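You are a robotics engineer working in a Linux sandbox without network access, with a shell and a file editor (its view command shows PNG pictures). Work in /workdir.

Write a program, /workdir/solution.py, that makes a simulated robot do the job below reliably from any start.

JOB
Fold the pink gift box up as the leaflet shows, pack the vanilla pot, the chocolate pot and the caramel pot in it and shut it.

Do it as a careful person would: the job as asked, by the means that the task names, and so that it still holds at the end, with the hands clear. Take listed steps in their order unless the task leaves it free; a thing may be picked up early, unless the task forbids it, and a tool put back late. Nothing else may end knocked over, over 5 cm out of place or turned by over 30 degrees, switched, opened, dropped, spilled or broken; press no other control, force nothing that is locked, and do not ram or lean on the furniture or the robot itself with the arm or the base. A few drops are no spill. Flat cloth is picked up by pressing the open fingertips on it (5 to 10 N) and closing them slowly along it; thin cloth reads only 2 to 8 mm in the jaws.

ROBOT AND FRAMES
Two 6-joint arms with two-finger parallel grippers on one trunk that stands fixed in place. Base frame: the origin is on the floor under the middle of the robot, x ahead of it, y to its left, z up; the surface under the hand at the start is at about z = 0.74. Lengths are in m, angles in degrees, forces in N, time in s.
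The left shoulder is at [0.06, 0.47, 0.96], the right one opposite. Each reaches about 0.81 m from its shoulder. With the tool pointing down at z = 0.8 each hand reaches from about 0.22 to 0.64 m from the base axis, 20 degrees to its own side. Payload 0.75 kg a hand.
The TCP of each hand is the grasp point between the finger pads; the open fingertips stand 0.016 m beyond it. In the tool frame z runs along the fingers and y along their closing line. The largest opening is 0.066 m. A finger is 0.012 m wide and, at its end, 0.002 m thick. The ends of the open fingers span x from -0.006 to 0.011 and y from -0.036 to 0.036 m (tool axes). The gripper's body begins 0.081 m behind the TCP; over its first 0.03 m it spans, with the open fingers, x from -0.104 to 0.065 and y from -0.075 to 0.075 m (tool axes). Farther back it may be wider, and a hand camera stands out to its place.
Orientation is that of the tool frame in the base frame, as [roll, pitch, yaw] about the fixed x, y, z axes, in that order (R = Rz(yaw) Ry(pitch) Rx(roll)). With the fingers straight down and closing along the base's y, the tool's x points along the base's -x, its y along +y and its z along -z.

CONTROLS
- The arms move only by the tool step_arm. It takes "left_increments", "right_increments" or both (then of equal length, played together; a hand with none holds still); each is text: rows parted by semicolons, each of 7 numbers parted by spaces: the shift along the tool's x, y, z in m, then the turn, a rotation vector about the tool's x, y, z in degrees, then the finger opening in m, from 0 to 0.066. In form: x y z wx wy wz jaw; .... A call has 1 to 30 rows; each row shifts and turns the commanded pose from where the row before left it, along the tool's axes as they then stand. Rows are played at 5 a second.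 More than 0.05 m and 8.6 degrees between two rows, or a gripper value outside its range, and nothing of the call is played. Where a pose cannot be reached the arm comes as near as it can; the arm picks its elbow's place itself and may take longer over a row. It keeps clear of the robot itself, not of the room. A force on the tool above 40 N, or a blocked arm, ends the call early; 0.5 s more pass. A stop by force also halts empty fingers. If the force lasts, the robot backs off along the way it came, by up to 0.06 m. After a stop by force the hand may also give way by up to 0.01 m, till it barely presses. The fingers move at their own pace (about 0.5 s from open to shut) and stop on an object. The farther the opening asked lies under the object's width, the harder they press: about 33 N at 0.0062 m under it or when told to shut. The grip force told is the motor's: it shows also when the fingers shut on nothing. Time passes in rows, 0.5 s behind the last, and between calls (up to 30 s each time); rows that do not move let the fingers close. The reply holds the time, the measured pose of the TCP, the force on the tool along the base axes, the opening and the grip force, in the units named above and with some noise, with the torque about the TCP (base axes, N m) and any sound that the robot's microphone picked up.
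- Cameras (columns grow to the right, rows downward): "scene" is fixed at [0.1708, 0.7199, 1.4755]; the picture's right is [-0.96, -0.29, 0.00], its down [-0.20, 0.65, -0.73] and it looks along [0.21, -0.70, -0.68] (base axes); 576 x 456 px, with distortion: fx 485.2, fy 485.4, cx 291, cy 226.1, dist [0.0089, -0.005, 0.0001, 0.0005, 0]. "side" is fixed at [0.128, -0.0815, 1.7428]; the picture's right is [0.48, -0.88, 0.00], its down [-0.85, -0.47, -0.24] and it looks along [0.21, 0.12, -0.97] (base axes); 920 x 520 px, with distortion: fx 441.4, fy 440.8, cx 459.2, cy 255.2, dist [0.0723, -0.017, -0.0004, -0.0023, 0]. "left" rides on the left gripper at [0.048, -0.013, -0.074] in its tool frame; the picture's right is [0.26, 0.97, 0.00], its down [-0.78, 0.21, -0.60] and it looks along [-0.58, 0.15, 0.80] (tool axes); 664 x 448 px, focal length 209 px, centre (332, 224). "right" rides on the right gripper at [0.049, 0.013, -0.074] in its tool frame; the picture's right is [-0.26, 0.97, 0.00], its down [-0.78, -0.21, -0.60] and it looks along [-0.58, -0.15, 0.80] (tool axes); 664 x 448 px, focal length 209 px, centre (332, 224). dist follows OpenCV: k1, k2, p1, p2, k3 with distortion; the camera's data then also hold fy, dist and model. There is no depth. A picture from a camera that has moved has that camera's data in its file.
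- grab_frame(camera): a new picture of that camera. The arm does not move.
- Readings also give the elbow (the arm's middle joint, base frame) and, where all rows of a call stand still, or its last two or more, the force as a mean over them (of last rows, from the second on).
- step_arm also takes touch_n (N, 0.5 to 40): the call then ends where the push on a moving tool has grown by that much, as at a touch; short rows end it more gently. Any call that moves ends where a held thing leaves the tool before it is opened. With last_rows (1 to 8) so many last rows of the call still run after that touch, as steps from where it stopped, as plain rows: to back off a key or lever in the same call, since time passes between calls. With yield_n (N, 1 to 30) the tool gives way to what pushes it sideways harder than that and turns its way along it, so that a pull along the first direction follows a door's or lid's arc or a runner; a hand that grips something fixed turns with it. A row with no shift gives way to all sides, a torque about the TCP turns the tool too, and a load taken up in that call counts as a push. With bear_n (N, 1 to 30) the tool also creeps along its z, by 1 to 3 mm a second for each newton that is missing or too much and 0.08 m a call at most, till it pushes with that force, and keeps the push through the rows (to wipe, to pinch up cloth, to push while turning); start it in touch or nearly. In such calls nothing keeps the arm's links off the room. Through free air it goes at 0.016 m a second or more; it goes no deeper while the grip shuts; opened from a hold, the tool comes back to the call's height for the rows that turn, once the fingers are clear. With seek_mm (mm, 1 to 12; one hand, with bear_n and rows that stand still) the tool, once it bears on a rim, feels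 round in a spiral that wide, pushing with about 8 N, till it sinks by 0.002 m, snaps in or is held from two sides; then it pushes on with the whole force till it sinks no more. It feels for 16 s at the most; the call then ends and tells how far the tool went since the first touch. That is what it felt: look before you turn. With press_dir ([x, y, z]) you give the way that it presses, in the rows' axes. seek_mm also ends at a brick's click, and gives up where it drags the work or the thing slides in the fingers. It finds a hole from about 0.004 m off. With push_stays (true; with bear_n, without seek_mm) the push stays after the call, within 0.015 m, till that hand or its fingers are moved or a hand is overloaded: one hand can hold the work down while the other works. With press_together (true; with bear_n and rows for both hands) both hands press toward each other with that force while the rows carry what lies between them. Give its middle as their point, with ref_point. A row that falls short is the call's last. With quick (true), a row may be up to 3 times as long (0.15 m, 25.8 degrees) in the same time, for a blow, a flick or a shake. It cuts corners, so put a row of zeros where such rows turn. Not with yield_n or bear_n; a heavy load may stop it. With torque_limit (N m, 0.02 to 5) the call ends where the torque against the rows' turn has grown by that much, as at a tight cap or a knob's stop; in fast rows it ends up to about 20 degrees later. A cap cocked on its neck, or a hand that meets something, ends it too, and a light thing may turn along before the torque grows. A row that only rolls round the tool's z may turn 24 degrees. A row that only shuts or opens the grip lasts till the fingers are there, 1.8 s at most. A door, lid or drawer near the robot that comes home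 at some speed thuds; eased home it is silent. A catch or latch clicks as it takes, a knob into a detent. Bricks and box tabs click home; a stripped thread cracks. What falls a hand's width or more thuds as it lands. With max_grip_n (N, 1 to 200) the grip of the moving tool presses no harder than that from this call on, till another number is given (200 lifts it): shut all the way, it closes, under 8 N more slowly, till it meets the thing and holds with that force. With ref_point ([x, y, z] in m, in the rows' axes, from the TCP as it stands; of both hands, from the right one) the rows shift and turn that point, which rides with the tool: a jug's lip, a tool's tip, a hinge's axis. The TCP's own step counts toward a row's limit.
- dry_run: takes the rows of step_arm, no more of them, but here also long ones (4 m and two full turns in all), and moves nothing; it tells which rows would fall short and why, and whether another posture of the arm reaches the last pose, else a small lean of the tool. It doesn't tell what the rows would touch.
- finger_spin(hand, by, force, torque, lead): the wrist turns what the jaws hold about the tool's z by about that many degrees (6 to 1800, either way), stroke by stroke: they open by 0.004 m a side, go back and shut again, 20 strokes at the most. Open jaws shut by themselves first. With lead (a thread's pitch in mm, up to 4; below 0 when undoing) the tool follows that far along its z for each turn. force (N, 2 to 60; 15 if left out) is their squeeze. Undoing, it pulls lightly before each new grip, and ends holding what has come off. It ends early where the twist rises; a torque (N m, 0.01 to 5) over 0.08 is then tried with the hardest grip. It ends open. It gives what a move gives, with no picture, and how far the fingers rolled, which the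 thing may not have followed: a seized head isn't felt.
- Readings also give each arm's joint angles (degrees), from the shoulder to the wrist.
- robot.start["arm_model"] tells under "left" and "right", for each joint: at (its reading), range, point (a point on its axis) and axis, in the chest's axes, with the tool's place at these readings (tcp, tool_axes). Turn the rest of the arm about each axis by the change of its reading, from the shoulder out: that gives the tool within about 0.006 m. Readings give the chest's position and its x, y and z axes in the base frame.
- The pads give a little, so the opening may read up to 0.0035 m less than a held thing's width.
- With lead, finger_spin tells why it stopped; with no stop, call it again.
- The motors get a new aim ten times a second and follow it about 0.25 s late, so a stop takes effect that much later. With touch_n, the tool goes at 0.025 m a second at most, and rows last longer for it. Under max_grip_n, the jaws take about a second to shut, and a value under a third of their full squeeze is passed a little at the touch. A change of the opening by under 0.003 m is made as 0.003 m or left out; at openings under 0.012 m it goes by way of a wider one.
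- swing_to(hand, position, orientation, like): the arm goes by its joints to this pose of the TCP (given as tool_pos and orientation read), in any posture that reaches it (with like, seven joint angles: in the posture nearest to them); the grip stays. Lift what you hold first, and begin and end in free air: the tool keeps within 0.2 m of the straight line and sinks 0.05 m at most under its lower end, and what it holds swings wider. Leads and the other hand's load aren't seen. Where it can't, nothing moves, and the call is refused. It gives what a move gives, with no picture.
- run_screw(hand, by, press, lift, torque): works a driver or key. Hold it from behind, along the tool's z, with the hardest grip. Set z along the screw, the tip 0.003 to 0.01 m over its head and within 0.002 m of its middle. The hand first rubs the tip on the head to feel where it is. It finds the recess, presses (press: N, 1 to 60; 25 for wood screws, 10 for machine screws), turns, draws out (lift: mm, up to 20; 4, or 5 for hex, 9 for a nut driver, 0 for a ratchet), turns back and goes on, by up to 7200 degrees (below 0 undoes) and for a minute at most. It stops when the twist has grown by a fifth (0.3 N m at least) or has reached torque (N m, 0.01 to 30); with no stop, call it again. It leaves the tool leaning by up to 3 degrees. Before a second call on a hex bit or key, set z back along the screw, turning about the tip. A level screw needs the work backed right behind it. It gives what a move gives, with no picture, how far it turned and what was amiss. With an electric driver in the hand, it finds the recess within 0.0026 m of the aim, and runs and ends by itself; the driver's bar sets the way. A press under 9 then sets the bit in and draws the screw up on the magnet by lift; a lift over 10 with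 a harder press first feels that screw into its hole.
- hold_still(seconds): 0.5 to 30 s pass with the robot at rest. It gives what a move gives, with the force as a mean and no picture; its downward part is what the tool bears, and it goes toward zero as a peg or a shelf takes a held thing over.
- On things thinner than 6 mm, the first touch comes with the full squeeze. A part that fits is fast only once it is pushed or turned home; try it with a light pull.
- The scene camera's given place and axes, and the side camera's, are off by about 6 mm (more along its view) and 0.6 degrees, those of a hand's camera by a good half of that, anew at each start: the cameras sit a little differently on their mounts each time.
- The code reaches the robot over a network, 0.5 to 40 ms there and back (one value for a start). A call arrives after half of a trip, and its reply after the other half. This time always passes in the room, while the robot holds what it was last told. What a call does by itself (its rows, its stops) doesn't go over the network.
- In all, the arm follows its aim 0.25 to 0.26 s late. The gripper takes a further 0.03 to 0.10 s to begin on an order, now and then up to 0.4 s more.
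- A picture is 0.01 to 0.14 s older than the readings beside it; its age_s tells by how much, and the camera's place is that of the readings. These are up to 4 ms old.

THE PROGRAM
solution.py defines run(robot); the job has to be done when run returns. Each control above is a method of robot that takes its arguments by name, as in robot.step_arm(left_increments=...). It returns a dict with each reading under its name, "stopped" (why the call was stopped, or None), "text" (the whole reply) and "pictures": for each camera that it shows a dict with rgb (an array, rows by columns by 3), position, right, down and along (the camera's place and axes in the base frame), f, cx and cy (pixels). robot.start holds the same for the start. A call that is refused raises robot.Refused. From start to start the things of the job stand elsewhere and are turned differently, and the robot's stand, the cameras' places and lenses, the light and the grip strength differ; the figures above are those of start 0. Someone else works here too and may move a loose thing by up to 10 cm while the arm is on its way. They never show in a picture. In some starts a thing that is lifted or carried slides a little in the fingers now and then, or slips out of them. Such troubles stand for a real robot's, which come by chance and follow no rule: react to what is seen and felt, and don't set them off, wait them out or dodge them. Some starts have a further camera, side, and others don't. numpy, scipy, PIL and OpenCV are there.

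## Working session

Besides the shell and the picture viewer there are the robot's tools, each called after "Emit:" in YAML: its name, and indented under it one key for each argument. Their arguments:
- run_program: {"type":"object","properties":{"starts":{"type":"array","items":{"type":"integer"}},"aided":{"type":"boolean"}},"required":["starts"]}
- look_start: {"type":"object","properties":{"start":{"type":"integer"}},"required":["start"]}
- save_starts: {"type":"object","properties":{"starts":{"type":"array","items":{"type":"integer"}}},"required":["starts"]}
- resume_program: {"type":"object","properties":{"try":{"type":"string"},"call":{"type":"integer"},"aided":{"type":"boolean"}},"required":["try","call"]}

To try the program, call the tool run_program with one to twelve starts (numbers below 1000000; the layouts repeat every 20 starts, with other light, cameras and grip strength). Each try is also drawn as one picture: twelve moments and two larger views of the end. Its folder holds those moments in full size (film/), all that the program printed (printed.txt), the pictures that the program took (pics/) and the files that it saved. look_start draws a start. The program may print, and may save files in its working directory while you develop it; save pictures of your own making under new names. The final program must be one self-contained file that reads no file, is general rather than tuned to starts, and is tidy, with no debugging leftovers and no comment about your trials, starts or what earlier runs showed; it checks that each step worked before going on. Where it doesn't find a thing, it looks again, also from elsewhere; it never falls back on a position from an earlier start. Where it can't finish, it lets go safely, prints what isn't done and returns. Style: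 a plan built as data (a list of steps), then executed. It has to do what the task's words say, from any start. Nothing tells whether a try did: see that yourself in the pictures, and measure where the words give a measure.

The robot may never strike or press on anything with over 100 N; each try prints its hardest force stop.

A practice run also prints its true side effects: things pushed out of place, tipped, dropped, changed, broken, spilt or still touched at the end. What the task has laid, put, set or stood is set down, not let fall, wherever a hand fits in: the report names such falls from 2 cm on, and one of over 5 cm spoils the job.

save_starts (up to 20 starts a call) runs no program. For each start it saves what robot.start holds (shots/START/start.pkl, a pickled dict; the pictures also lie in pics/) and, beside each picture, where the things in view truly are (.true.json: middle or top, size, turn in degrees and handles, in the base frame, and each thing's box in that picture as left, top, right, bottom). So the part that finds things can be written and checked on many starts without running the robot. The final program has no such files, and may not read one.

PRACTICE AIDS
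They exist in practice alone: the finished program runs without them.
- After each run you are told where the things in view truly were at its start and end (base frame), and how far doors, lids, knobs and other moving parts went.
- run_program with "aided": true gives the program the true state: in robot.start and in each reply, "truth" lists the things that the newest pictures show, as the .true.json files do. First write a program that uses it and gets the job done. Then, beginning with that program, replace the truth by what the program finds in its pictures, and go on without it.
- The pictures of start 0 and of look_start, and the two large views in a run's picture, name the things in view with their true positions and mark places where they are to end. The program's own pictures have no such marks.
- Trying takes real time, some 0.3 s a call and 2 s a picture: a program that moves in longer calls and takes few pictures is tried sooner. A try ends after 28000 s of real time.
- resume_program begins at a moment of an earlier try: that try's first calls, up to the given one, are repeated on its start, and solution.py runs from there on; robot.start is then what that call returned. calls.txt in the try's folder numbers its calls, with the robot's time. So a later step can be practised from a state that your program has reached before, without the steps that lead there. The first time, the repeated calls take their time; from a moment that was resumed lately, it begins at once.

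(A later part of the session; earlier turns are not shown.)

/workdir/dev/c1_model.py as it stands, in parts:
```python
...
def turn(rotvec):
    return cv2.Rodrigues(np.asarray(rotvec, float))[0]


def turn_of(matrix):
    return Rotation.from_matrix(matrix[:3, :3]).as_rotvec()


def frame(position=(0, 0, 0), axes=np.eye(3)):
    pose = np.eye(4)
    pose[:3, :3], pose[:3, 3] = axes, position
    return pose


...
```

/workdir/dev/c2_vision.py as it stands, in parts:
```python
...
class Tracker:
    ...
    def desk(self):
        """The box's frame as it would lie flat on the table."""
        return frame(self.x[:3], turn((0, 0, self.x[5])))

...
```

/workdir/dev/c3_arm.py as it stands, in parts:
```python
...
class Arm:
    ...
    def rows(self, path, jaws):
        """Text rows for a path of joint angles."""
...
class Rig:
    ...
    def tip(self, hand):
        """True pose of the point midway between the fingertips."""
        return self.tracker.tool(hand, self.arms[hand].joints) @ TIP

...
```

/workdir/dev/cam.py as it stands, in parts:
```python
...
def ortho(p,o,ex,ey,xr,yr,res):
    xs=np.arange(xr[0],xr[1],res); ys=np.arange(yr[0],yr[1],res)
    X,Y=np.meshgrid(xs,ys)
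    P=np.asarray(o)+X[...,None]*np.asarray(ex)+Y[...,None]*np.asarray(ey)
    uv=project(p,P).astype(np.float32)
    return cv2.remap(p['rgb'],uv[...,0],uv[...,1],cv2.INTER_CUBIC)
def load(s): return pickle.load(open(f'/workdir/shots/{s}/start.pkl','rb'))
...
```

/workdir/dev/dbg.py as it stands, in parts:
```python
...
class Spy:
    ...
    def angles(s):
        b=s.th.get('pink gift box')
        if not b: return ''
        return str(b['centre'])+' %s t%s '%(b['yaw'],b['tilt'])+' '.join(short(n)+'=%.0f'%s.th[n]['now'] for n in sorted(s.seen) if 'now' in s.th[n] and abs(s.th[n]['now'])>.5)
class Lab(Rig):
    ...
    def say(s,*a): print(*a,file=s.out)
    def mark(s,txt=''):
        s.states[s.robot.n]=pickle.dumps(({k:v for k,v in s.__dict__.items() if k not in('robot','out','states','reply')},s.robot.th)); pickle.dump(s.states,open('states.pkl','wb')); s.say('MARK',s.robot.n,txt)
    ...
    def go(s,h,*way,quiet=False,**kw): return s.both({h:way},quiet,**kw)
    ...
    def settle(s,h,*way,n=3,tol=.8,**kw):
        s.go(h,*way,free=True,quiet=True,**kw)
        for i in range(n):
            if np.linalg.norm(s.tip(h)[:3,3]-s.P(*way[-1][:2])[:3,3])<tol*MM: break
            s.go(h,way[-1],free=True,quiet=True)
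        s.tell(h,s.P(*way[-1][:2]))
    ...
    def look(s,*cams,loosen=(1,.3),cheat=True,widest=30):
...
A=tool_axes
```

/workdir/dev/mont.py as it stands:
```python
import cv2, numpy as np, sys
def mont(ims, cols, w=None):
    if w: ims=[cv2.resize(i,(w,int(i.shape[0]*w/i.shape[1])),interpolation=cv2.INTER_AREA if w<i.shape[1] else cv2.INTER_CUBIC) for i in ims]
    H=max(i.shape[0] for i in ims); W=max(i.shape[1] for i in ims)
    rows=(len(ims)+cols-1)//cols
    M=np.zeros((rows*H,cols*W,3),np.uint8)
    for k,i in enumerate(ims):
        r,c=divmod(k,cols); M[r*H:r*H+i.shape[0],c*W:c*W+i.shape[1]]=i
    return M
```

View /workdir/start0/pics/000_scene.png

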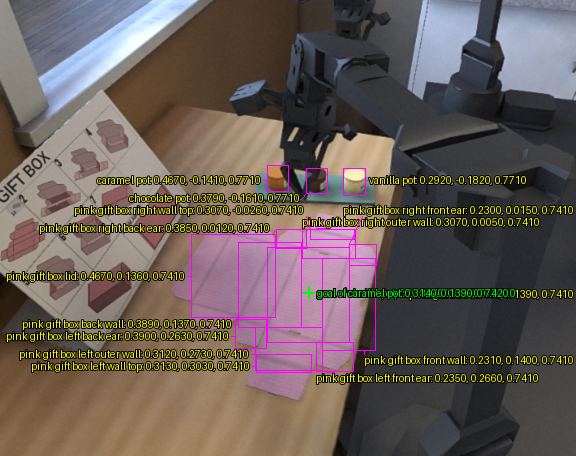

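View /workdir/start0/pics/000_side.png

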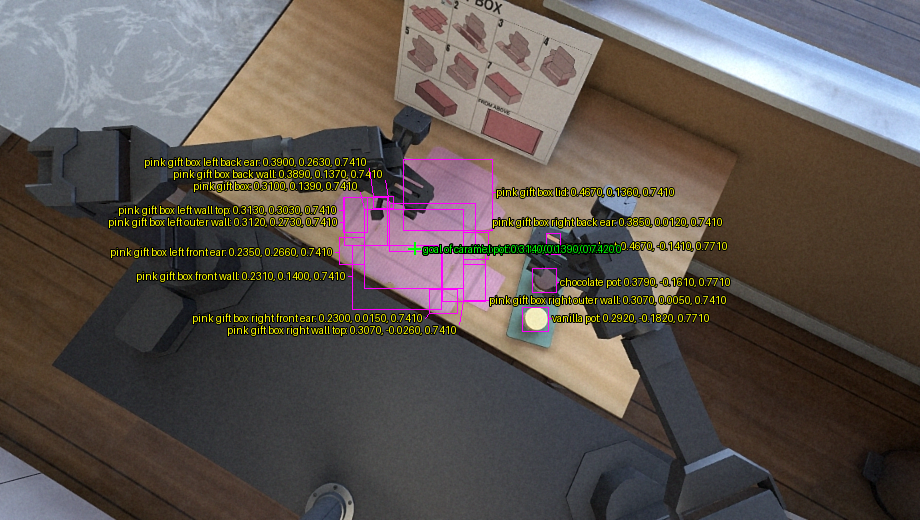

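```bash
cd /workdir; cat > solution.py <<'E'
import sys; sys.path.insert(0,'/workdir/dev')
from dbg import *
def run(robot):
    b=Lab(robot); L='left'
    b.settle(L,([-150,10,110],A(0,0,0),66))
    b.look('left')
    b.settle(L,([-192,22,40],A(0,0,0),66))
    b.look('left')
    b.settle(L,([-192,22,10],A(0,0,0),66))
    b.look('left')
    b.mark()
    for w in (6,4,2,1,0,-1,-2):
        b.go(L,([-192,22,w],A(0,-1,0),66))
    b.mark()
    b.look('left')
    b.go(L,([-192,22,-2],A(0,-1,0),40),max_grip_n=4)
    b.go(L,([-192,22,-2],A(0,-1,0),40))
    b.look('left')
    b.mark()
    for a in (3,6,10,15,20):
        r=b.arms[L].width/2/MM; c=np.cos(np.radians(a)); s=np.sin(np.radians(a))
        b.go(L,([-192+r-r*c,22,-1+r*s],A(0,a,0),40))
    b.look('left','scene')
E
```

```text
(no output)
```

Emit:
run_program:
  starts: [0]
  aided: true

```text
start 0: the program ran to its end; ended at 26 s after 32 calls; force stops 0; side effects: gift box left inner is still touched; picture: runs/008_start0/film.png
truly, at the start (base frame, m): pink gift box middle [0.31, 0.139, 0.741], turned -91.0 degrees; vanilla pot middle [0.292, -0.182, 0.771], turned -89.0 degrees; pink gift box inside top [0.314, 0.139, 0.742], turned -91.0 degrees; chocolate pot middle [0.379, -0.161, 0.771], turned -77.0 degrees; caramel pot middle [0.467, -0.141, 0.771], turned -65.0 degrees; pink gift box back wall middle [0.389, 0.137, 0.741], turned to -0.0 degrees (shut 90.0, open 0.0); pink gift box front wall middle [0.231, 0.14, 0.741], turned to 0.0 degrees (shut 90.0, open 0.0); pink gift box left outer wall middle [0.312, 0.273, 0.741], turned to -0.0 degrees (shut 90.0, open 0.0); pink gift box left back ear middle [0.39, 0.263, 0.741], turned to 0.0 degrees (shut 90.0, open 0.0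); pink gift box left front ear middle [0.235, 0.266, 0.741], turned to -0.0 degrees (shut 90.0, open 0.0); pink gift box right outer wall middle [0.307, 0.005, 0.741], turned to -0.0 degrees (shut 90.0, open 0.0); pink gift box lid middle [0.467, 0.136, 0.741], turned to -0.0 degrees (shut 90.0, open 0.0); pink gift box left wall top middle [0.313, 0.303, 0.741], turned to -0.0 degrees (shut 90.0, open 0.0); pink gift box right back ear middle [0.385, 0.012, 0.741], turned to 0.0 degrees (shut 90.0, open 0.0); pink gift box right front ear middle [0.23, 0.015, 0.741], turned to -0.0 degrees (shut 90.0, open 0.0); pink gift box right wall top middle [0.307, -0.026, 0.741], turned to -0.0 degrees (shut 90.0, open 0.0)
truly, at the end (base frame, m): pink gift box middle [0.31, 0.14, 0.741], turned -92.0 degrees; vanilla pot middle [0.292, -0.182, 0.771], turned -89.0 degrees; pink gift box inside top [0.314, 0.139, 0.742], turned -92.0 degrees; chocolate pot middle [0.379, -0.161, 0.771], turned -77.0 degrees; caramel pot middle [0.467, -0.141, 0.771], turned -65.0 degrees; pink gift box left inner wall middle [0.317, 0.333, 0.741], turned to 0.3 degrees (shut 90.0, open 0.0); pink gift box left wall top middle [0.316, 0.304, 0.741], turned to -0.2 degrees (shut 90.0, open 0.0); pink gift box left outer wall middle [0.315, 0.273, 0.741], turned to -0.0 degrees (shut 90.0, open 0.0); pink gift box left back ear middle [0.392, 0.262, 0.741], turned to 0.0 degrees (shut 90.0, open 0.0); pink gift box left front ear middle [0.237, 0.268, 0.741], turned to 0.0 degrees (shut 90.0, open 0.0); pink gift box left lid wing middle [0.472, 0.252, 0.741], turned to 0.0 degrees (shut 90.0, open 0.0); pink gift box back wall middle [0.389, 0.137, 0.741], turned to 0.0 degrees (shut 90.0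, open 0.0); pink gift box front wall middle [0.231, 0.142, 0.741], turned to 0.1 degrees (shut 90.0, open 0.0); pink gift box lid middle [0.467, 0.134, 0.741], turned to -0.0 degrees (shut 90.0, open 0.0); pink gift box tuck flap middle [0.541, 0.131, 0.741], turned to 0.0 degrees (shut 90.0, open 0.0); pink gift box right back ear middle [0.382, 0.011, 0.741], turned to 0.0 degrees (shut 90.0, open 0.0)
truly, parts that move: pink gift box back wall turns from 90 (shut) to 0 (open) degrees: -0 at the start, -0 to -0 on the way, 0 at the end; pink gift box front wall turns from 90 (shut) to 0 (open) degrees: 0 at the start, 0 to 0.1 on the way, 0.1 at the end; pink gift box left outer wall turns from 90 (shut) to 0 (open) degrees: -0 at the start, -0.1 to -0 on the way, -0 at the end; pink gift box left back ear turns from 90 (shut) to 0 (open) degrees: 0 at the start, 0 to 0 on the way, 0 at the end; pink gift box left front ear turns from 90 (shut) to 0 (open) degrees: -0 at the start, -0 to -0 on the way, 0 at the end; pink gift box right outer wall turns from 90 (shut) to 0 (open) degrees: -0 at the start, -0 to -0 on the way, -0 at the end; pink gift box lid turns from 90 (shut) to 0 (open) degrees: -0 at the start, -0 to -0 on the way, -0 at the end; pink gift box left wall top turns from 90 (shut) to 0 (open) degrees: -0 at the start, -0.2 to 5.8 on the way, -0.2 at the end
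```

```bash
cd /workdir; cat runs/008*/out.txt; python3 - <<'E'
import sys,glob,cv2
sys.path.insert(0,'dev')
from mont import mont
fs=sorted(glob.glob('runs/008*/ov_*.png'))
cv2.imwrite('dev/t.png',mont([cv2.imread(f) for f in fs[1:]],3,600))
E
```

```text
4 l [-150.   10.  110.] e [ 0.1  0.4 -0.6] [ 0.  -0.   0.1] F [ 3.  4. -1.] j66.0/0 | [0.31, 0.139, 0.741] -91.0 t0 
look 5 ('left',) ['180/219'] box [311.4 140.  740. ] -90.9 [-149.4    7.9  109.3] | [0.31, 0.139, 0.741] -91.0 t0 
8 l [-192.   22.   40.] e [-0.4  0.2 -0.2] [ 0.1  0.2 -0.2] F [0. 2. 2.] j66.0/0 | [0.31, 0.139, 0.741] -91.0 t0 
look 9 ('left',) ['77/77'] box [311.8 140.4 739.9] -91.0 [-192.1   21.4   39.9] | [0.31, 0.139, 0.741] -91.0 t0 
13 l [-192.   22.   10.] e [-0.  -0.6 -0.7] [-0.1  0.  -0.3] F [ 2.  3. -4.] j66.0/0 | [0.31, 0.139, 0.741] -91.0 t0 
look 14 ('left',) ['77/77'] box [312.1 140.7 739.8] -91.0 [-191.7   20.9    9.5] | [0.31, 0.139, 0.741] -91.0 t0 
MARK 14 
15 l [-192.   22.    6.] e [0.6 0.2 0.6] [ 0.1 -0.2  0.2] F [2. 2. 4.] j66.0/0 | [0.31, 0.139, 0.741] -91.0 t0 
16 l [-192.   22.    4.] e [-0.5 -1.1 -0.6] [-0.2  0.1  0.3] F [-2. -3.  3.] j66.0/0 | [0.31, 0.139, 0.741] -91.0 t0 
17 l [-192.   22.    2.] e [0.1 0.2 0.4] [ 0.1  0.  -0.1] F [-3. -4.  2.] j66.0/0 | [0.31, 0.139, 0.741] -91.0 t0 
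18 l [-192.   22.    1.] e [0.2 0.5 0.2] [ 0.1  0.  -0.1] F [-2. -4.  3.] j66.0/0 | [0.31, 0.139, 0.741] -91.0 t0 
19 l [-192.   22.    0.] e [0.7 1.  0.4] [ 0.3 -0.1 -0.2] F [-1.  0.  5.] j66.0/0 | [0.31, 0.139, 0.741] -91.0 t0 
20 l [-192.   22.   -1.] e [0.7 1.  1.2] [ 0.3 -0.3  0.2] F [0. 3. 5.] j66.0/0 | [0.31, 0.138, 0.741] -91.0 t0 
21 l [-192.   22.   -2.] e [0.7 1.  2.2] [ 0.3 -0.3  0.2] F [-1. -2.  8.] j66.0/0 | [0.31, 0.138, 0.741] -91.0 t0 
MARK 21 
look 22 ('left',) ['69/69'] box [312.3 140.7 739.7] -91.0 [-191.4   22.8    0.2] | [0.31, 0.138, 0.741] -91.0 t0 
23 l [-192.   22.   -2.] e [1.9 1.7 2.2] [ 0.3 -0.3 -0.1] F [-3. -7. 10.] j61.7/4 | [0.31, 0.139, 0.741] -91.0 t0 
24 l [-192.   22.   -2.] e [1.9 1.8 2.2] [ 0.3 -0.4 -0.1] F [ 1.  0. 10.] j61.7/5 | [0.31, 0.139, 0.741] -91.0 t0 lt=1
look 25 ('left',) ['64/64'] box [312.3 141.3 739.7] -91.2 [-189.5   23.     0.3] | [0.31, 0.139, 0.741] -91.0 t0 lt=1
MARK 25 
26 l [-192.    22.     0.6] e [2.  1.3 1.9] [ 0.2 -0.6  0.1] F [-3. -6.  8.] j61.2/3 | [0.31, 0.139, 0.741] -92.0 t0 li=2 lt=2
27 l [-191.8   22.     2.2] e [1.7 1.7 1.7] [ 0.4 -0.4 -0. ] F [-2. -7.  6.] j61.0/3 | [0.31, 0.139, 0.741] -92.0 t0 li=4 lt=4
28 l [-191.5   22.     4.3] e [0.7 2.2 2. ] [ 0.5 -0.1  0.1] F [-3. -6.  4.] j57.6/2 | [0.31, 0.139, 0.741] -92.0 t0 li=6 lt=6
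29 l [-191.    22.     6.5] e [0.4 2.8 1.4] [0.6 0.1 0.1] F [-2. -2.  1.] j41.1/0 | [0.31, 0.14, 0.741] -92.0 t0 
30 l [-190.8   22.     6. ] e [-0.2  3.6  2.2] [ 0.7 -0.1  0.1] F [-3. -6.  9.] j40.6/0 | [0.31, 0.14, 0.741] -92.0 t0 
look 32 ('left', 'scene') ['25/32', '204/206'] box [311.1 141.1 739.7] -91.9 [-191.    24.8    7.8] | [0.31, 0.14, 0.741] -92.0 t0 
```

View /workdir/dev/t.png

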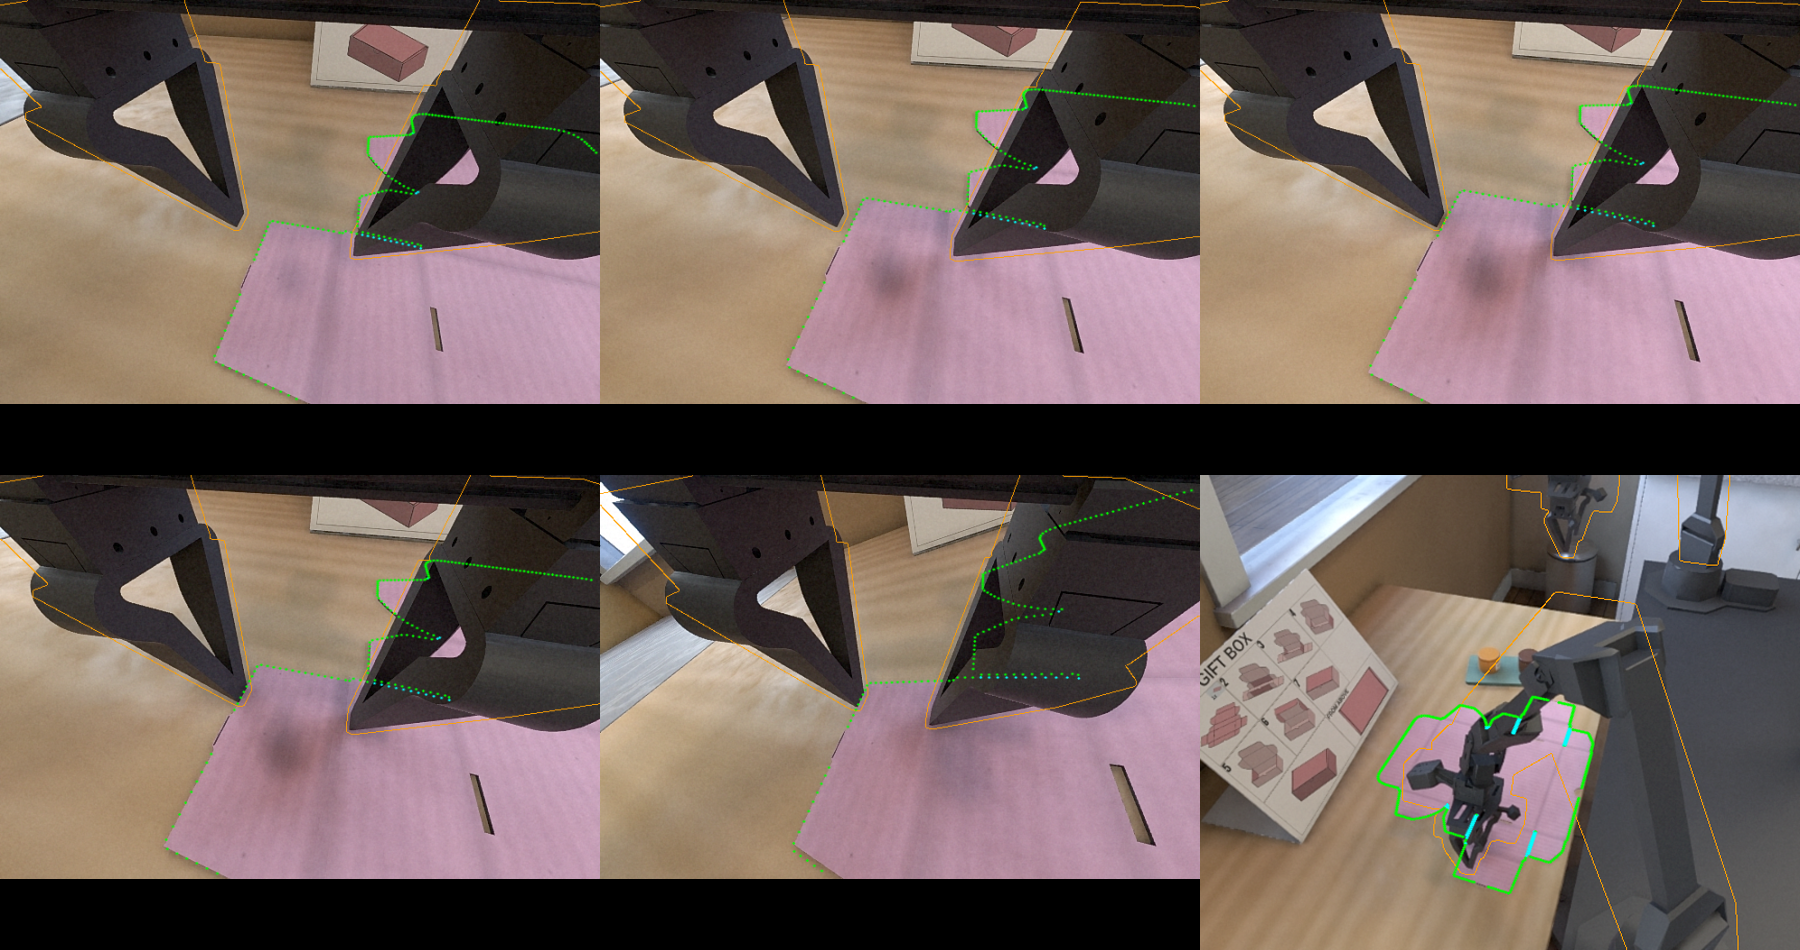

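```bash
cd /workdir; cat > solution.py <<'E'
import sys; sys.path.insert(0,'/workdir/dev')
from dbg import *
def run(robot):
    b=Lab(robot,('008',14)); L='left'
    for top in (15,30,45,55):
        b.settle(L,([-192,22,12],A(0,0,0),66))
        b.go(L,([-192,22,-2],A(0,-1,0),66),step=.004)
        b.go(L,([-192,22,-2],A(0,-1,0),40),max_grip_n=4)
        r=b.arms[L].width/2/MM
        u0=(inv(b.tracker.desk())@b.tip(L))[0,3]/MM+r
        for a in range(5,top+1,5):
            c=np.cos(np.radians(a)); s=np.sin(np.radians(a))
            b.go(L,([u0-r*c,22,-3+(r+2.5)*s],A(0,a,0),40),quiet=a%10 and a!=top)
        b.look('left')
        b.go(L,([u0-r*c,22,(r+2.5)*s],A(0,a,0),66))
        b.go(L,([u0-r*c+40*s,22,(r+2.5)*s+40*c],A(0,a,0),66),([-192,22,90],A(0,0,0),66))
        b.robot.hold_still(seconds=3); b.say(b.robot.angles())
        b.look('left')
        b.mark()
        if b.robot.th['left top']['now']+b.robot.th['left inner']['now']>3: break
E
```

```text
(no output)
```

Emit:
resume_program:
  try: "008_start0"
  call: 14
  aided: true

```text
start 0: the program ran to its end; ended at 43 s after 25 calls; force stops 0; side effects: none; picture: runs/009_start0/film.png
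truly, at the start (base frame, m): pink gift box middle [0.31, 0.139, 0.741], turned -91.0 degrees; vanilla pot middle [0.292, -0.182, 0.771], turned -89.0 degrees; pink gift box inside top [0.314, 0.139, 0.742], turned -91.0 degrees; chocolate pot middle [0.379, -0.161, 0.771], turned -77.0 degrees; caramel pot middle [0.467, -0.141, 0.771], turned -65.0 degrees; pink gift box back wall middle [0.389, 0.137, 0.741], turned to -0.0 degrees (shut 90.0, open 0.0); pink gift box front wall middle [0.231, 0.14, 0.741], turned to 0.0 degrees (shut 90.0, open 0.0); pink gift box left outer wall middle [0.312, 0.273, 0.741], turned to -0.0 degrees (shut 90.0, open 0.0); pink gift box left back ear middle [0.39, 0.263, 0.741], turned to 0.0 degrees (shut 90.0, open 0.0); pink gift box left front ear middle [0.235, 0.266, 0.741], turned to -0.0 degrees (shut 90.0, open 0.0); pink gift box right outer wall middle [0.307, 0.005, 0.741], turned to -0.0 degrees (shut 90.0, open 0.0); pink gift box lid middle [0.467, 0.136, 0.741], turned to -0.0 degrees (shut 90.0, open 0.0); pink gift box left wall top middle [0.313, 0.303, 0.741], turned to -0.0 degrees (shut 90.0, open 0.0); pink gift box right back ear middle [0.385, 0.012, 0.741], turned to 0.0 degrees (shut 90.0, open 0.0); pink gift box right front ear middle [0.23, 0.015, 0.741], turned to -0.0 degrees (shut 90.0, open 0.0); pink gift box right wall top middle [0.307, -0.026, 0.741], turned to -0.0 degrees (shut 90.0, open 0.0)
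truly, at the end (base frame, m): pink gift box middle [0.316, 0.133, 0.741], turned -92.0 degrees; vanilla pot middle [0.292, -0.182, 0.771], turned -89.0 degrees; pink gift box inside top [0.32, 0.133, 0.742], turned -92.0 degrees; chocolate pot middle [0.379, -0.161, 0.771], turned -77.0 degrees; caramel pot middle [0.467, -0.141, 0.771], turned -65.0 degrees; pink gift box left inner wall middle [0.322, 0.327, 0.743], turned to 4.5 degrees (shut 90.0, open 0.0); pink gift box left wall top middle [0.321, 0.298, 0.741], turned to 0.5 degrees (shut 90.0, open 0.0); pink gift box left outer wall middle [0.32, 0.267, 0.741], turned to -0.0 degrees (shut 90.0, open 0.0); pink gift box left back ear middle [0.397, 0.257, 0.741], turned to 0.0 degrees (shut 90.0, open 0.0); pink gift box left front ear middle [0.242, 0.261, 0.741], turned to 0.0 degrees (shut 90.0, open 0.0); pink gift box left lid wing middle [0.477, 0.247, 0.741], turned to 0.0 degrees (shut 90.0, open 0.0); pink gift box back wall middle [0.395, 0.131, 0.741], turned to -0.0 degrees (shut 90.0, open 0.0); pink gift box front wall middle [0.237, 0.136, 0.741], turned to 0.0 degrees (shut 90.0, open 0.0); pink gift box lid middle [0.473, 0.129, 0.741], turned to 0.0 degrees (shut 90.0, open 0.0); pink gift box tuck flap middle [0.547, 0.126, 0.741], turned to -0.0 degrees (shut 90.0, open 0.0); pot board middle [0.379, -0.161, 0.745], turned -77.0 degrees
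truly, parts that move: pink gift box back wall turns from 90 (shut) to 0 (open) degrees: -0 at the start, -0 to -0 on the way, -0 at the end; pink gift box front wall turns from 90 (shut) to 0 (open) degrees: 0 at the start, 0 to 0 on the way, 0 at the end; pink gift box left outer wall turns from 90 (shut) to 0 (open) degrees: -0 at the start, -0.2 to -0 on the way, -0 at the end; pink gift box left back ear turns from 90 (shut) to 0 (open) degrees: 0 at the start, 0 to 0 on the way, 0 at the end; pink gift box left front ear turns from 90 (shut) to 0 (open) degrees: -0 at the start, -0 to -0 on the way, 0 at the end; pink gift box right outer wall turns from 90 (shut) to 0 (open) degrees: -0 at the start, -0 to -0 on the way, -0 at the end; pink gift box lid turns from 90 (shut) to 0 (open) degrees: -0 at the start, -0 to -0 on the way, 0 at the end; pink gift box left wall top turns from 90 (shut) to 0 (open) degrees: -0 at the start, -0 to 14.7 on the way, 0.5 at the end
```

```bash
cd /workdir; cat $(ls -d runs/*|tail -1)/out.txt
```

```text
15 l [-192.   22.   12.] e [-0.2 -0.2  0.4] [0.  0.  0.1] F [ 2. -1. -4.] j66.0/0 | [0.31, 0.139, 0.741] -91.0 t0 
16 l [-192.   22.   -2.] e [1.3 0.7 2. ] [ 0.1 -0.2 -0.4] F [-1. -2. 14.] j65.6/0 | [0.31, 0.139, 0.741] -91.0 t0 lt=1
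17 l [-192.   22.   -2.] e [2.2 0.8 1.8] [ 0.5 -0.4 -0.3] F [-0. -3. 14.] j62.1/4 | [0.31, 0.139, 0.741] -91.0 t0 lt=1
19 l [-189.3   22.     2.8] e [0.  1.5 3.2] [ 0.2 -0.3 -0.6] F [-5. -9. 16.] j61.9/3 | [0.31, 0.139, 0.741] -91.0 t0 li=7 lt=7
20 l [-188.8   22.     5.7] e [0.  2.1 3.3] [ 0.3 -0.2 -0.7] F [-6. -8. 13.] j61.5/2 | [0.311, 0.138, 0.741] -91.0 t0 li=10 lt=9
look 21 ('left',) ['70/70'] box [312.6 141.  739.8] -91.2 [-188.5   22.9    9. ] | [0.311, 0.138, 0.741] -91.0 t0 li=10 lt=9
22 l [-188.8   22.     8.7] e [0.1 2.1 1.2] [ 0.2 -0.  -0.3] F [-4. -5.  3.] j65.8/0 | [0.312, 0.137, 0.741] -91.0 t0 lt=1
23 l [-192.   22.   90.] e [-1.8  0.6 -2. ] [ 0.1  0.2 -0. ] F [ 2.  6. -4.] j66.0/0 | [0.312, 0.137, 0.741] -91.0 t0 lt=1
[0.312, 0.137, 0.741] -91.0 t0 lt=1
look 25 ('left',) ['92/93'] box [312.8 137.7 739.7] -91.3 [-196.8   21.7   87.8] | [0.312, 0.137, 0.741] -91.0 t0 lt=1
MARK 25 
26 l [-192.   22.   12.] e [-0.1  0.2  0.1] [ 0.  -0.2  0.3] F [1. 1. 2.] j66.0/0 | [0.312, 0.137, 0.741] -91.0 t0 lt=1
27 l [-192.   22.   -2.] e [1.2 0.6 2. ] [-0.  -0.  -0.4] F [-2. -2. 14.] j65.6/0 | [0.312, 0.137, 0.741] -91.0 t0 lt=1
28 l [-192.   22.   -2.] e [2.2 1.  1.6] [ 0.3 -0.3 -0.6] F [-0. -4. 16.] j62.7/4 | [0.312, 0.137, 0.741] -91.0 t0 li=-1 lt=1
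30 l [-189.3   22.     2.9] e [-0.1  1.9  3.1] [ 0.4 -0.1 -1. ] F [ -5. -10.  14.] j62.6/3 | [0.312, 0.136, 0.741] -92.0 t0 li=7 lt=7
32 l [-187.9   22.     8.6] e [-0.   2.4  3.4] [ 0.2  0.2 -1.1] F [-5. -8. 13.] j62.1/2 | [0.312, 0.136, 0.741] -92.0 t0 li=13 lt=12
34 l [-185.6   22.    13.9] e [0.1 3.3 3. ] [ 0.1 -0.  -1.1] F [-4. -7. 10.] j61.0/2 | [0.313, 0.136, 0.741] -92.0 t0 li=22 lt=15
look 35 ('left',) ['81/87'] box [314.2 137.5 739.6] -91.4 [-185.5   23.    16.7] | [0.313, 0.136, 0.741] -92.0 t0 li=22 lt=15
36 l [-185.6   22.    16.9] e [0.4 3.6 1.6] [ 0.4  0.2 -0.6] F [-4. -5.  4.] j65.8/0 | [0.316, 0.134, 0.741] -92.0 t0 li=4
37 l [-192.   22.   90.] e [-2.4 -1.6 -2. ] [-0.1  0.4 -0.3] F [ 2.  7. -2.] j66.0/0 | [0.316, 0.133, 0.741] -92.0 t0 li=4
[0.316, 0.133, 0.741] -92.0 t0 li=4
look 39 ('left',) ['87/91'] box [316.5 134.  739.6] -91.8 [-197.5   16.9   87.9] | [0.316, 0.133, 0.741] -92.0 t0 li=4
MARK 39 
```

```bash
cd /workdir; cat > solution.py <<'E'
import sys; sys.path.insert(0,'/workdir/dev')
from dbg import *
def run(robot):
    b=Lab(robot); L='left'
    D=frame((0,0,.74),turn((0,0,-np.pi/2)))
    def dry(h,poses):
        c=b.arms[h].command; rows=[]
        for p in poses:
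            p=p@inv(TIP); st=inv(c)@p; c=p
            rows.append(" ".join("%.6f" % n for n in (*st[:3, 3], *np.degrees(turn_of(st)), .066)))
        return robot.dry_run(**{h+'_increments':'; '.join(rows)})
    for yaw,lu,lv in ((90,0,0),(-90,0,0),(0,0,0),(90,0,20)):
        for y in (.2,.1):
            ps=[D@frame((-y,.34,.1),A(yaw/2,lu,lv)),D@frame((-y,.34,0),A(yaw,lu,lv))]+[D@frame((-y,x,0),A(yaw,lu,lv)) for x in np.arange(.32,.195,-.01)]
            r=dry(L,ps); b.say(yaw,lu,lv,y,r['text'][:900])
    b.say(r.keys())
    b.say(robot.start['arm_model']['left']['range'])
E
```

```text
(no output)
```

Emit:
run_program:
  starts: [0]
  aided: true

```text
start 0: the program ran to its end; ended at 2 s after 8 calls; force stops 0; side effects: none; picture: runs/010_start0/film.png
truly, at the start (base frame, m): pink gift box middle [0.31, 0.139, 0.741], turned -91.0 degrees; vanilla pot middle [0.292, -0.182, 0.771], turned -89.0 degrees; pink gift box inside top [0.314, 0.139, 0.742], turned -91.0 degrees; chocolate pot middle [0.379, -0.161, 0.771], turned -77.0 degrees; caramel pot middle [0.467, -0.141, 0.771], turned -65.0 degrees; pink gift box back wall middle [0.389, 0.137, 0.741], turned to -0.0 degrees (shut 90.0, open 0.0); pink gift box front wall middle [0.231, 0.14, 0.741], turned to 0.0 degrees (shut 90.0, open 0.0); pink gift box left outer wall middle [0.312, 0.273, 0.741], turned to -0.0 degrees (shut 90.0, open 0.0); pink gift box left back ear middle [0.39, 0.263, 0.741], turned to 0.0 degrees (shut 90.0, open 0.0); pink gift box left front ear middle [0.235, 0.266, 0.741], turned to -0.0 degrees (shut 90.0, open 0.0); pink gift box right outer wall middle [0.307, 0.005, 0.741], turned to -0.0 degrees (shut 90.0, open 0.0); pink gift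 box lid middle [0.467, 0.136, 0.741], turned to -0.0 degrees (shut 90.0, open 0.0); pink gift box left wall top middle [0.313, 0.303, 0.741], turned to -0.0 degrees (shut 90.0, open 0.0); pink gift box right back ear middle [0.385, 0.012, 0.741], turned to 0.0 degrees (shut 90.0, open 0.0); pink gift box right front ear middle [0.23, 0.015, 0.741], turned to -0.0 degrees (shut 90.0, open 0.0); pink gift box right wall top middle [0.307, -0.026, 0.741], turned to -0.0 degrees (shut 90.0, open 0.0)
truly, at the end (base frame, m): pink gift box middle [0.31, 0.139, 0.741], turned -91.0 degrees; vanilla pot middle [0.292, -0.182, 0.771], turned -89.0 degrees; pink gift box inside top [0.314, 0.139, 0.742], turned -91.0 degrees; chocolate pot middle [0.379, -0.161, 0.771], turned -77.0 degrees; caramel pot middle [0.467, -0.141, 0.771], turned -65.0 degrees; pink gift box back wall middle [0.389, 0.137, 0.741], turned to -0.0 degrees (shut 90.0, open 0.0); pink gift box front wall middle [0.231, 0.14, 0.741], turned to 0.0 degrees (shut 90.0, open 0.0); pink gift box left outer wall middle [0.312, 0.273, 0.741], turned to -0.0 degrees (shut 90.0, open 0.0); pink gift box left back ear middle [0.39, 0.263, 0.741], turned to 0.0 degrees (shut 90.0, open 0.0); pink gift box left front ear middle [0.235, 0.266, 0.741], turned to -0.0 degrees (shut 90.0, open 0.0); pink gift box right outer wall middle [0.307, 0.005, 0.741], turned to -0.0 degrees (shut 90.0, open 0.0); pink gift box lid middle [0.467, 0.136, 0.741], turned to -0.0 degrees (shut 90.0, open 0.0); pink gift box left wall top middle [0.313, 0.303, 0.741], turned to -0.0 degrees (shut 90.0, open 0.0); pink gift box right back ear middle [0.385, 0.012, 0.741], turned to 0.0 degrees (shut 90.0, open 0.0); pink gift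 box right front ear middle [0.23, 0.015, 0.741], turned to -0.0 degrees (shut 90.0, open 0.0); pink gift box right wall top middle [0.307, -0.026, 0.741], turned to -0.0 degrees (shut 90.0, open 0.0)
truly, parts that move: pink gift box back wall turns from 90 (shut) to 0 (open) degrees: -0 at the start, -0 to -0 on the way, -0 at the end; pink gift box front wall turns from 90 (shut) to 0 (open) degrees: 0 at the start, 0 to 0 on the way, 0 at the end; pink gift box left outer wall turns from 90 (shut) to 0 (open) degrees: -0 at the start, -0 to -0 on the way, -0 at the end; pink gift box left back ear turns from 90 (shut) to 0 (open) degrees: 0 at the start, 0 to 0 on the way, 0 at the end; pink gift box left front ear turns from 90 (shut) to 0 (open) degrees: -0 at the start, -0 to -0 on the way, -0 at the end; pink gift box right outer wall turns from 90 (shut) to 0 (open) degrees: -0 at the start, -0 to -0 on the way, -0 at the end; pink gift box lid turns from 90 (shut) to 0 (open) degrees: -0 at the start, -0 to -0 on the way, -0 at the end; pink gift box left wall top turns from 90 (shut) to 0 (open) degrees: -0 at the start, -0 to -0 on the way, -0 at the end
```

```bash
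cd /workdir; cat $(ls -d runs/*|tail -1)/out.txt
```

```text
90 0 0 0.2 left hand would fall short: row 11, 12, 13, 14, 15 (row 11: the arm would meet the robot's body; short by 0.01 m and 0.0 degrees; no clear posture reaches the last pose from here)
90 0 0 0.1 left hand would fall short: row 11, 12, 13, 14, 15 (row 11: the arm would meet the robot's body; short by 0.007 m and 0.0 degrees; no clear posture reaches the last pose from here)
-90 0 0 0.2 left hand would fall short: row 11, 12, 13, 14, 15 (row 11: the arm would meet the robot's body; short by 0.009 m and 0.0 degrees; no clear posture reaches the last pose from here)
-90 0 0 0.1 left hand would fall short: row 12, 13, 14, 15 (row 12: the arm would meet the robot's body; short by 0.01 m and 0.0 degrees; no clear posture reaches the last pose from here)
0 0 0 0.2 left hand would fall short: row 13, 14, 15 (row 13: the arm would meet the robot's body; short by 0.009 m and 0.0 degrees; no clear posture reaches the last pose from here; it does with the tool turned by [-11.0, 11.0, 0.0] degrees about the base axes)
0 0 0 0.1 left hand would fall short: row 13, 14, 15 (row 13: the arm would meet the robot's body; short by 0.009 m and 0.0 degrees; no clear posture reaches the last pose from here; it does with the tool turned by [-11.0, 11.0, 0.0] degrees about the base axes)
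90 0 20 0.2 left hand would fall short: row 15 (row 15: the arm would meet the robot's body; short by 0.011 m and 0.0 degrees; no clear posture reaches the last pose from here)
90 0 20 0.1 left hand would fall short: row 15 (row 15: the arm would meet the robot's body; short by 0.011 m and 0.0 degrees; no clear posture reaches the last pose from here)
dict_keys(['stopped', 'text', 'left hand would fall short', 'truth', 'pictures'])
[[-175.0, 175.0], [-104.0, 70.0], [0.0, 0.0], [2.0, 178.0], [-175.0, 175.0], [-105.0, 126.0], [-175.0, 175.0]]
```

```bash
cd /workdir; cat dev/cam.py; python3 - <<'E'
import json,glob
names={}
for s in range(20):
    T={}
    for f in glob.glob(f'shots/{s}/**/*.true.json',recursive=True):
        d=json.load(open(f))
        for t in (d if isinstance(d,list) else d.get('things',d)): T[t['name']]=t
    if s==0: print({k:v for k,v in T.items() if 'pink' not in k})
    print(s,[(k,v.get('centre'),v.get('yaw')) for k,v in T.items() if k in('pink gift box','pot board') or 'leaf' in k])
E
```

```text
import numpy as np, cv2, json, pickle, glob
def project(p, P):
    P=np.asarray(P,float); d=P-np.asarray(p['position'])
    z=d@np.asarray(p['along']); x=d@np.asarray(p['right'])/z; y=d@np.asarray(p['down'])/z
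    if 'dist' in p:
        k1,k2,p1,p2,k3=p['dist']; r2=x*x+y*y; g=1+k1*r2+k2*r2*r2+k3*r2**3
        x,y=x*g+2*p1*x*y+p2*(r2+2*x*x), y*g+p1*(r2+2*y*y)+2*p2*x*y
    u=p['f']*x+p['cx']; v=p.get('fy',p['f'])*y+p['cy']
    u=np.where(z>0.01,u,-1e4); v=np.where(z>0.01,v,-1e4)
    return np.stack([u,v],-1)
def ortho(p,o,ex,ey,xr,yr,res):
    xs=np.arange(xr[0],xr[1],res); ys=np.arange(yr[0],yr[1],res)
    X,Y=np.meshgrid(xs,ys)
    P=np.asarray(o)+X[...,None]*np.asarray(ex)+Y[...,None]*np.asarray(ey)
    uv=project(p,P).astype(np.float32)
    return cv2.remap(p['rgb'],uv[...,0],uv[...,1],cv2.INTER_CUBIC)
def load(s): return pickle.load(open(f'/workdir/shots/{s}/start.pkl','rb'))
def truth(s):
    th={}
    for f in glob.glob(f'/workdir/shots/{s}/pics/*.true.json'):
        for t in json.load(open(f))['things']: th[t['name']]=t
    return th
def loadpic(path):
    p=json.load(open(path[:-4]+'.json')); p['rgb']=cv2.imread(path)[...,::-1].copy(); return p
{'vanilla pot': {'name': 'vanilla pot', 'centre': [0.292, -0.182, 0.771], 'size': [0.049, 0.049, 0.043], 'yaw': -89.0, 'tilt': 0, 'foot_top_z': [0.75, 0.793], 'box': [0, 0, 78, 21]}, 'chocolate pot': {'name': 'chocolate pot', 'centre': [0.379, -0.161, 0.771], 'size': [0.049, 0.049, 0.043], 'yaw': -77.0, 'tilt': 0, 'foot_top_z': [0.75, 0.793], 'box': [51, 66, 124, 113]}, 'caramel pot': {'name': 'caramel pot', 'centre': [0.467, -0.141, 0.771], 'size': [0.049, 0.049, 0.043], 'yaw': -65.0, 'tilt': 0, 'foot_top_z': [0.75, 0.793], 'box': [101, 137, 155, 176]}}
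0 [('pink gift box', [0.31, 0.139, 0.741], -91.0)]
1 [('pink gift box', [0.33, 0.145, 0.741], -103.0), ('pot board', [0.392, -0.185, 0.745], -61.0)]
2 [('pink gift box', [0.315, 0.155, 0.741], -105.0), ('pot board', [0.396, -0.167, 0.745], -60.0)]
3 [('pink gift box', [0.342, 0.165, 0.741], -115.0), ('pot board', [0.41, -0.164, 0.745], -76.0)]
4 [('pink gift box', [0.351, 0.177, 0.741], -87.0)]
5 [('pink gift box', [0.341, 0.149, 0.741], -95.0)]
6 [('pink gift box', [0.35, 0.163, 0.741], -108.0), ('pot board', [0.428, -0.161, 0.745], -75.0)]
7 [('pink gift box', [0.346, 0.188, 0.741], -103.0)]
8 [('pink gift box', [0.313, 0.146, 0.741], -102.0), ('pot board', [0.391, -0.183, 0.745], -100.0)]
9 [('pink gift box', [0.357, 0.144, 0.741], -98.0)]
10 [('pink gift box', [0.313, 0.194, 0.741], -77.0), ('pot board', [0.418, -0.18, 0.745], -83.0)]
11 [('pink gift box', [0.304, 0.18, 0.741], -110.0), ('pot board', [0.388, -0.176, 0.745], -88.0)]
12 [('pink gift box', [0.332, 0.143, 0.741], -79.0), ('pot board', [0.42, -0.165, 0.745], -83.0)]
13 [('pink gift box', [0.334, 0.161, 0.741], -109.0), ('pot board', [0.438, -0.182, 0.745], -77.0)]
14 [('pink gift box', [0.329, 0.191, 0.741], -113.0), ('pot board', [0.392, -0.178, 0.745], -110.0)]
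15 [('pink gift box', [0.317, 0.161, 0.741], -86.0), ('pot board', [0.414, -0.175, 0.745], -94.0)]
16 [('pink gift box', [0.309, 0.12, 0.741], -73.0)]
17 [('pink gift box', [0.353, 0.125, 0.741], -94.0), ('pot board', [0.416, -0.165, 0.745], -67.0)]
18 [('pink gift box', [0.356, 0.171, 0.741], -74.0), ('pot board', [0.441, -0.164, 0.745], -83.0)]
19 [('pink gift box', [0.352, 0.162, 0.741], -104.0)]
```

```bash
cd /workdir; python3 - <<'E'
import sys; sys.path.insert(0,'dev')
from cam import *; from mont import mont
ims=[]
for s in range(20):
    p=load(s)['pictures']['side']
    o=ortho(p,(0,0,.74),(0,-1,0),(-1,0,0),(-.5,.35),(-.8,-.12),.002)[...,::-1].copy()
    o=np.clip((o/255.)**.8*255,0,255).astype(np.uint8)
    for x in (.2,.595): y=int((.8-x)/.002); cv2.line(o,(0,y),(425,y),(0,255,0),1)
    cv2.line(o,(250,0),(250,340),(0,255,0),1)
    cv2.putText(o,str(s),(5,20),0,.7,(0,255,255),2); ims.append(o)
cv2.imwrite('dev/t.png',mont(ims,5,400))
E
```

```text
(no output)
```

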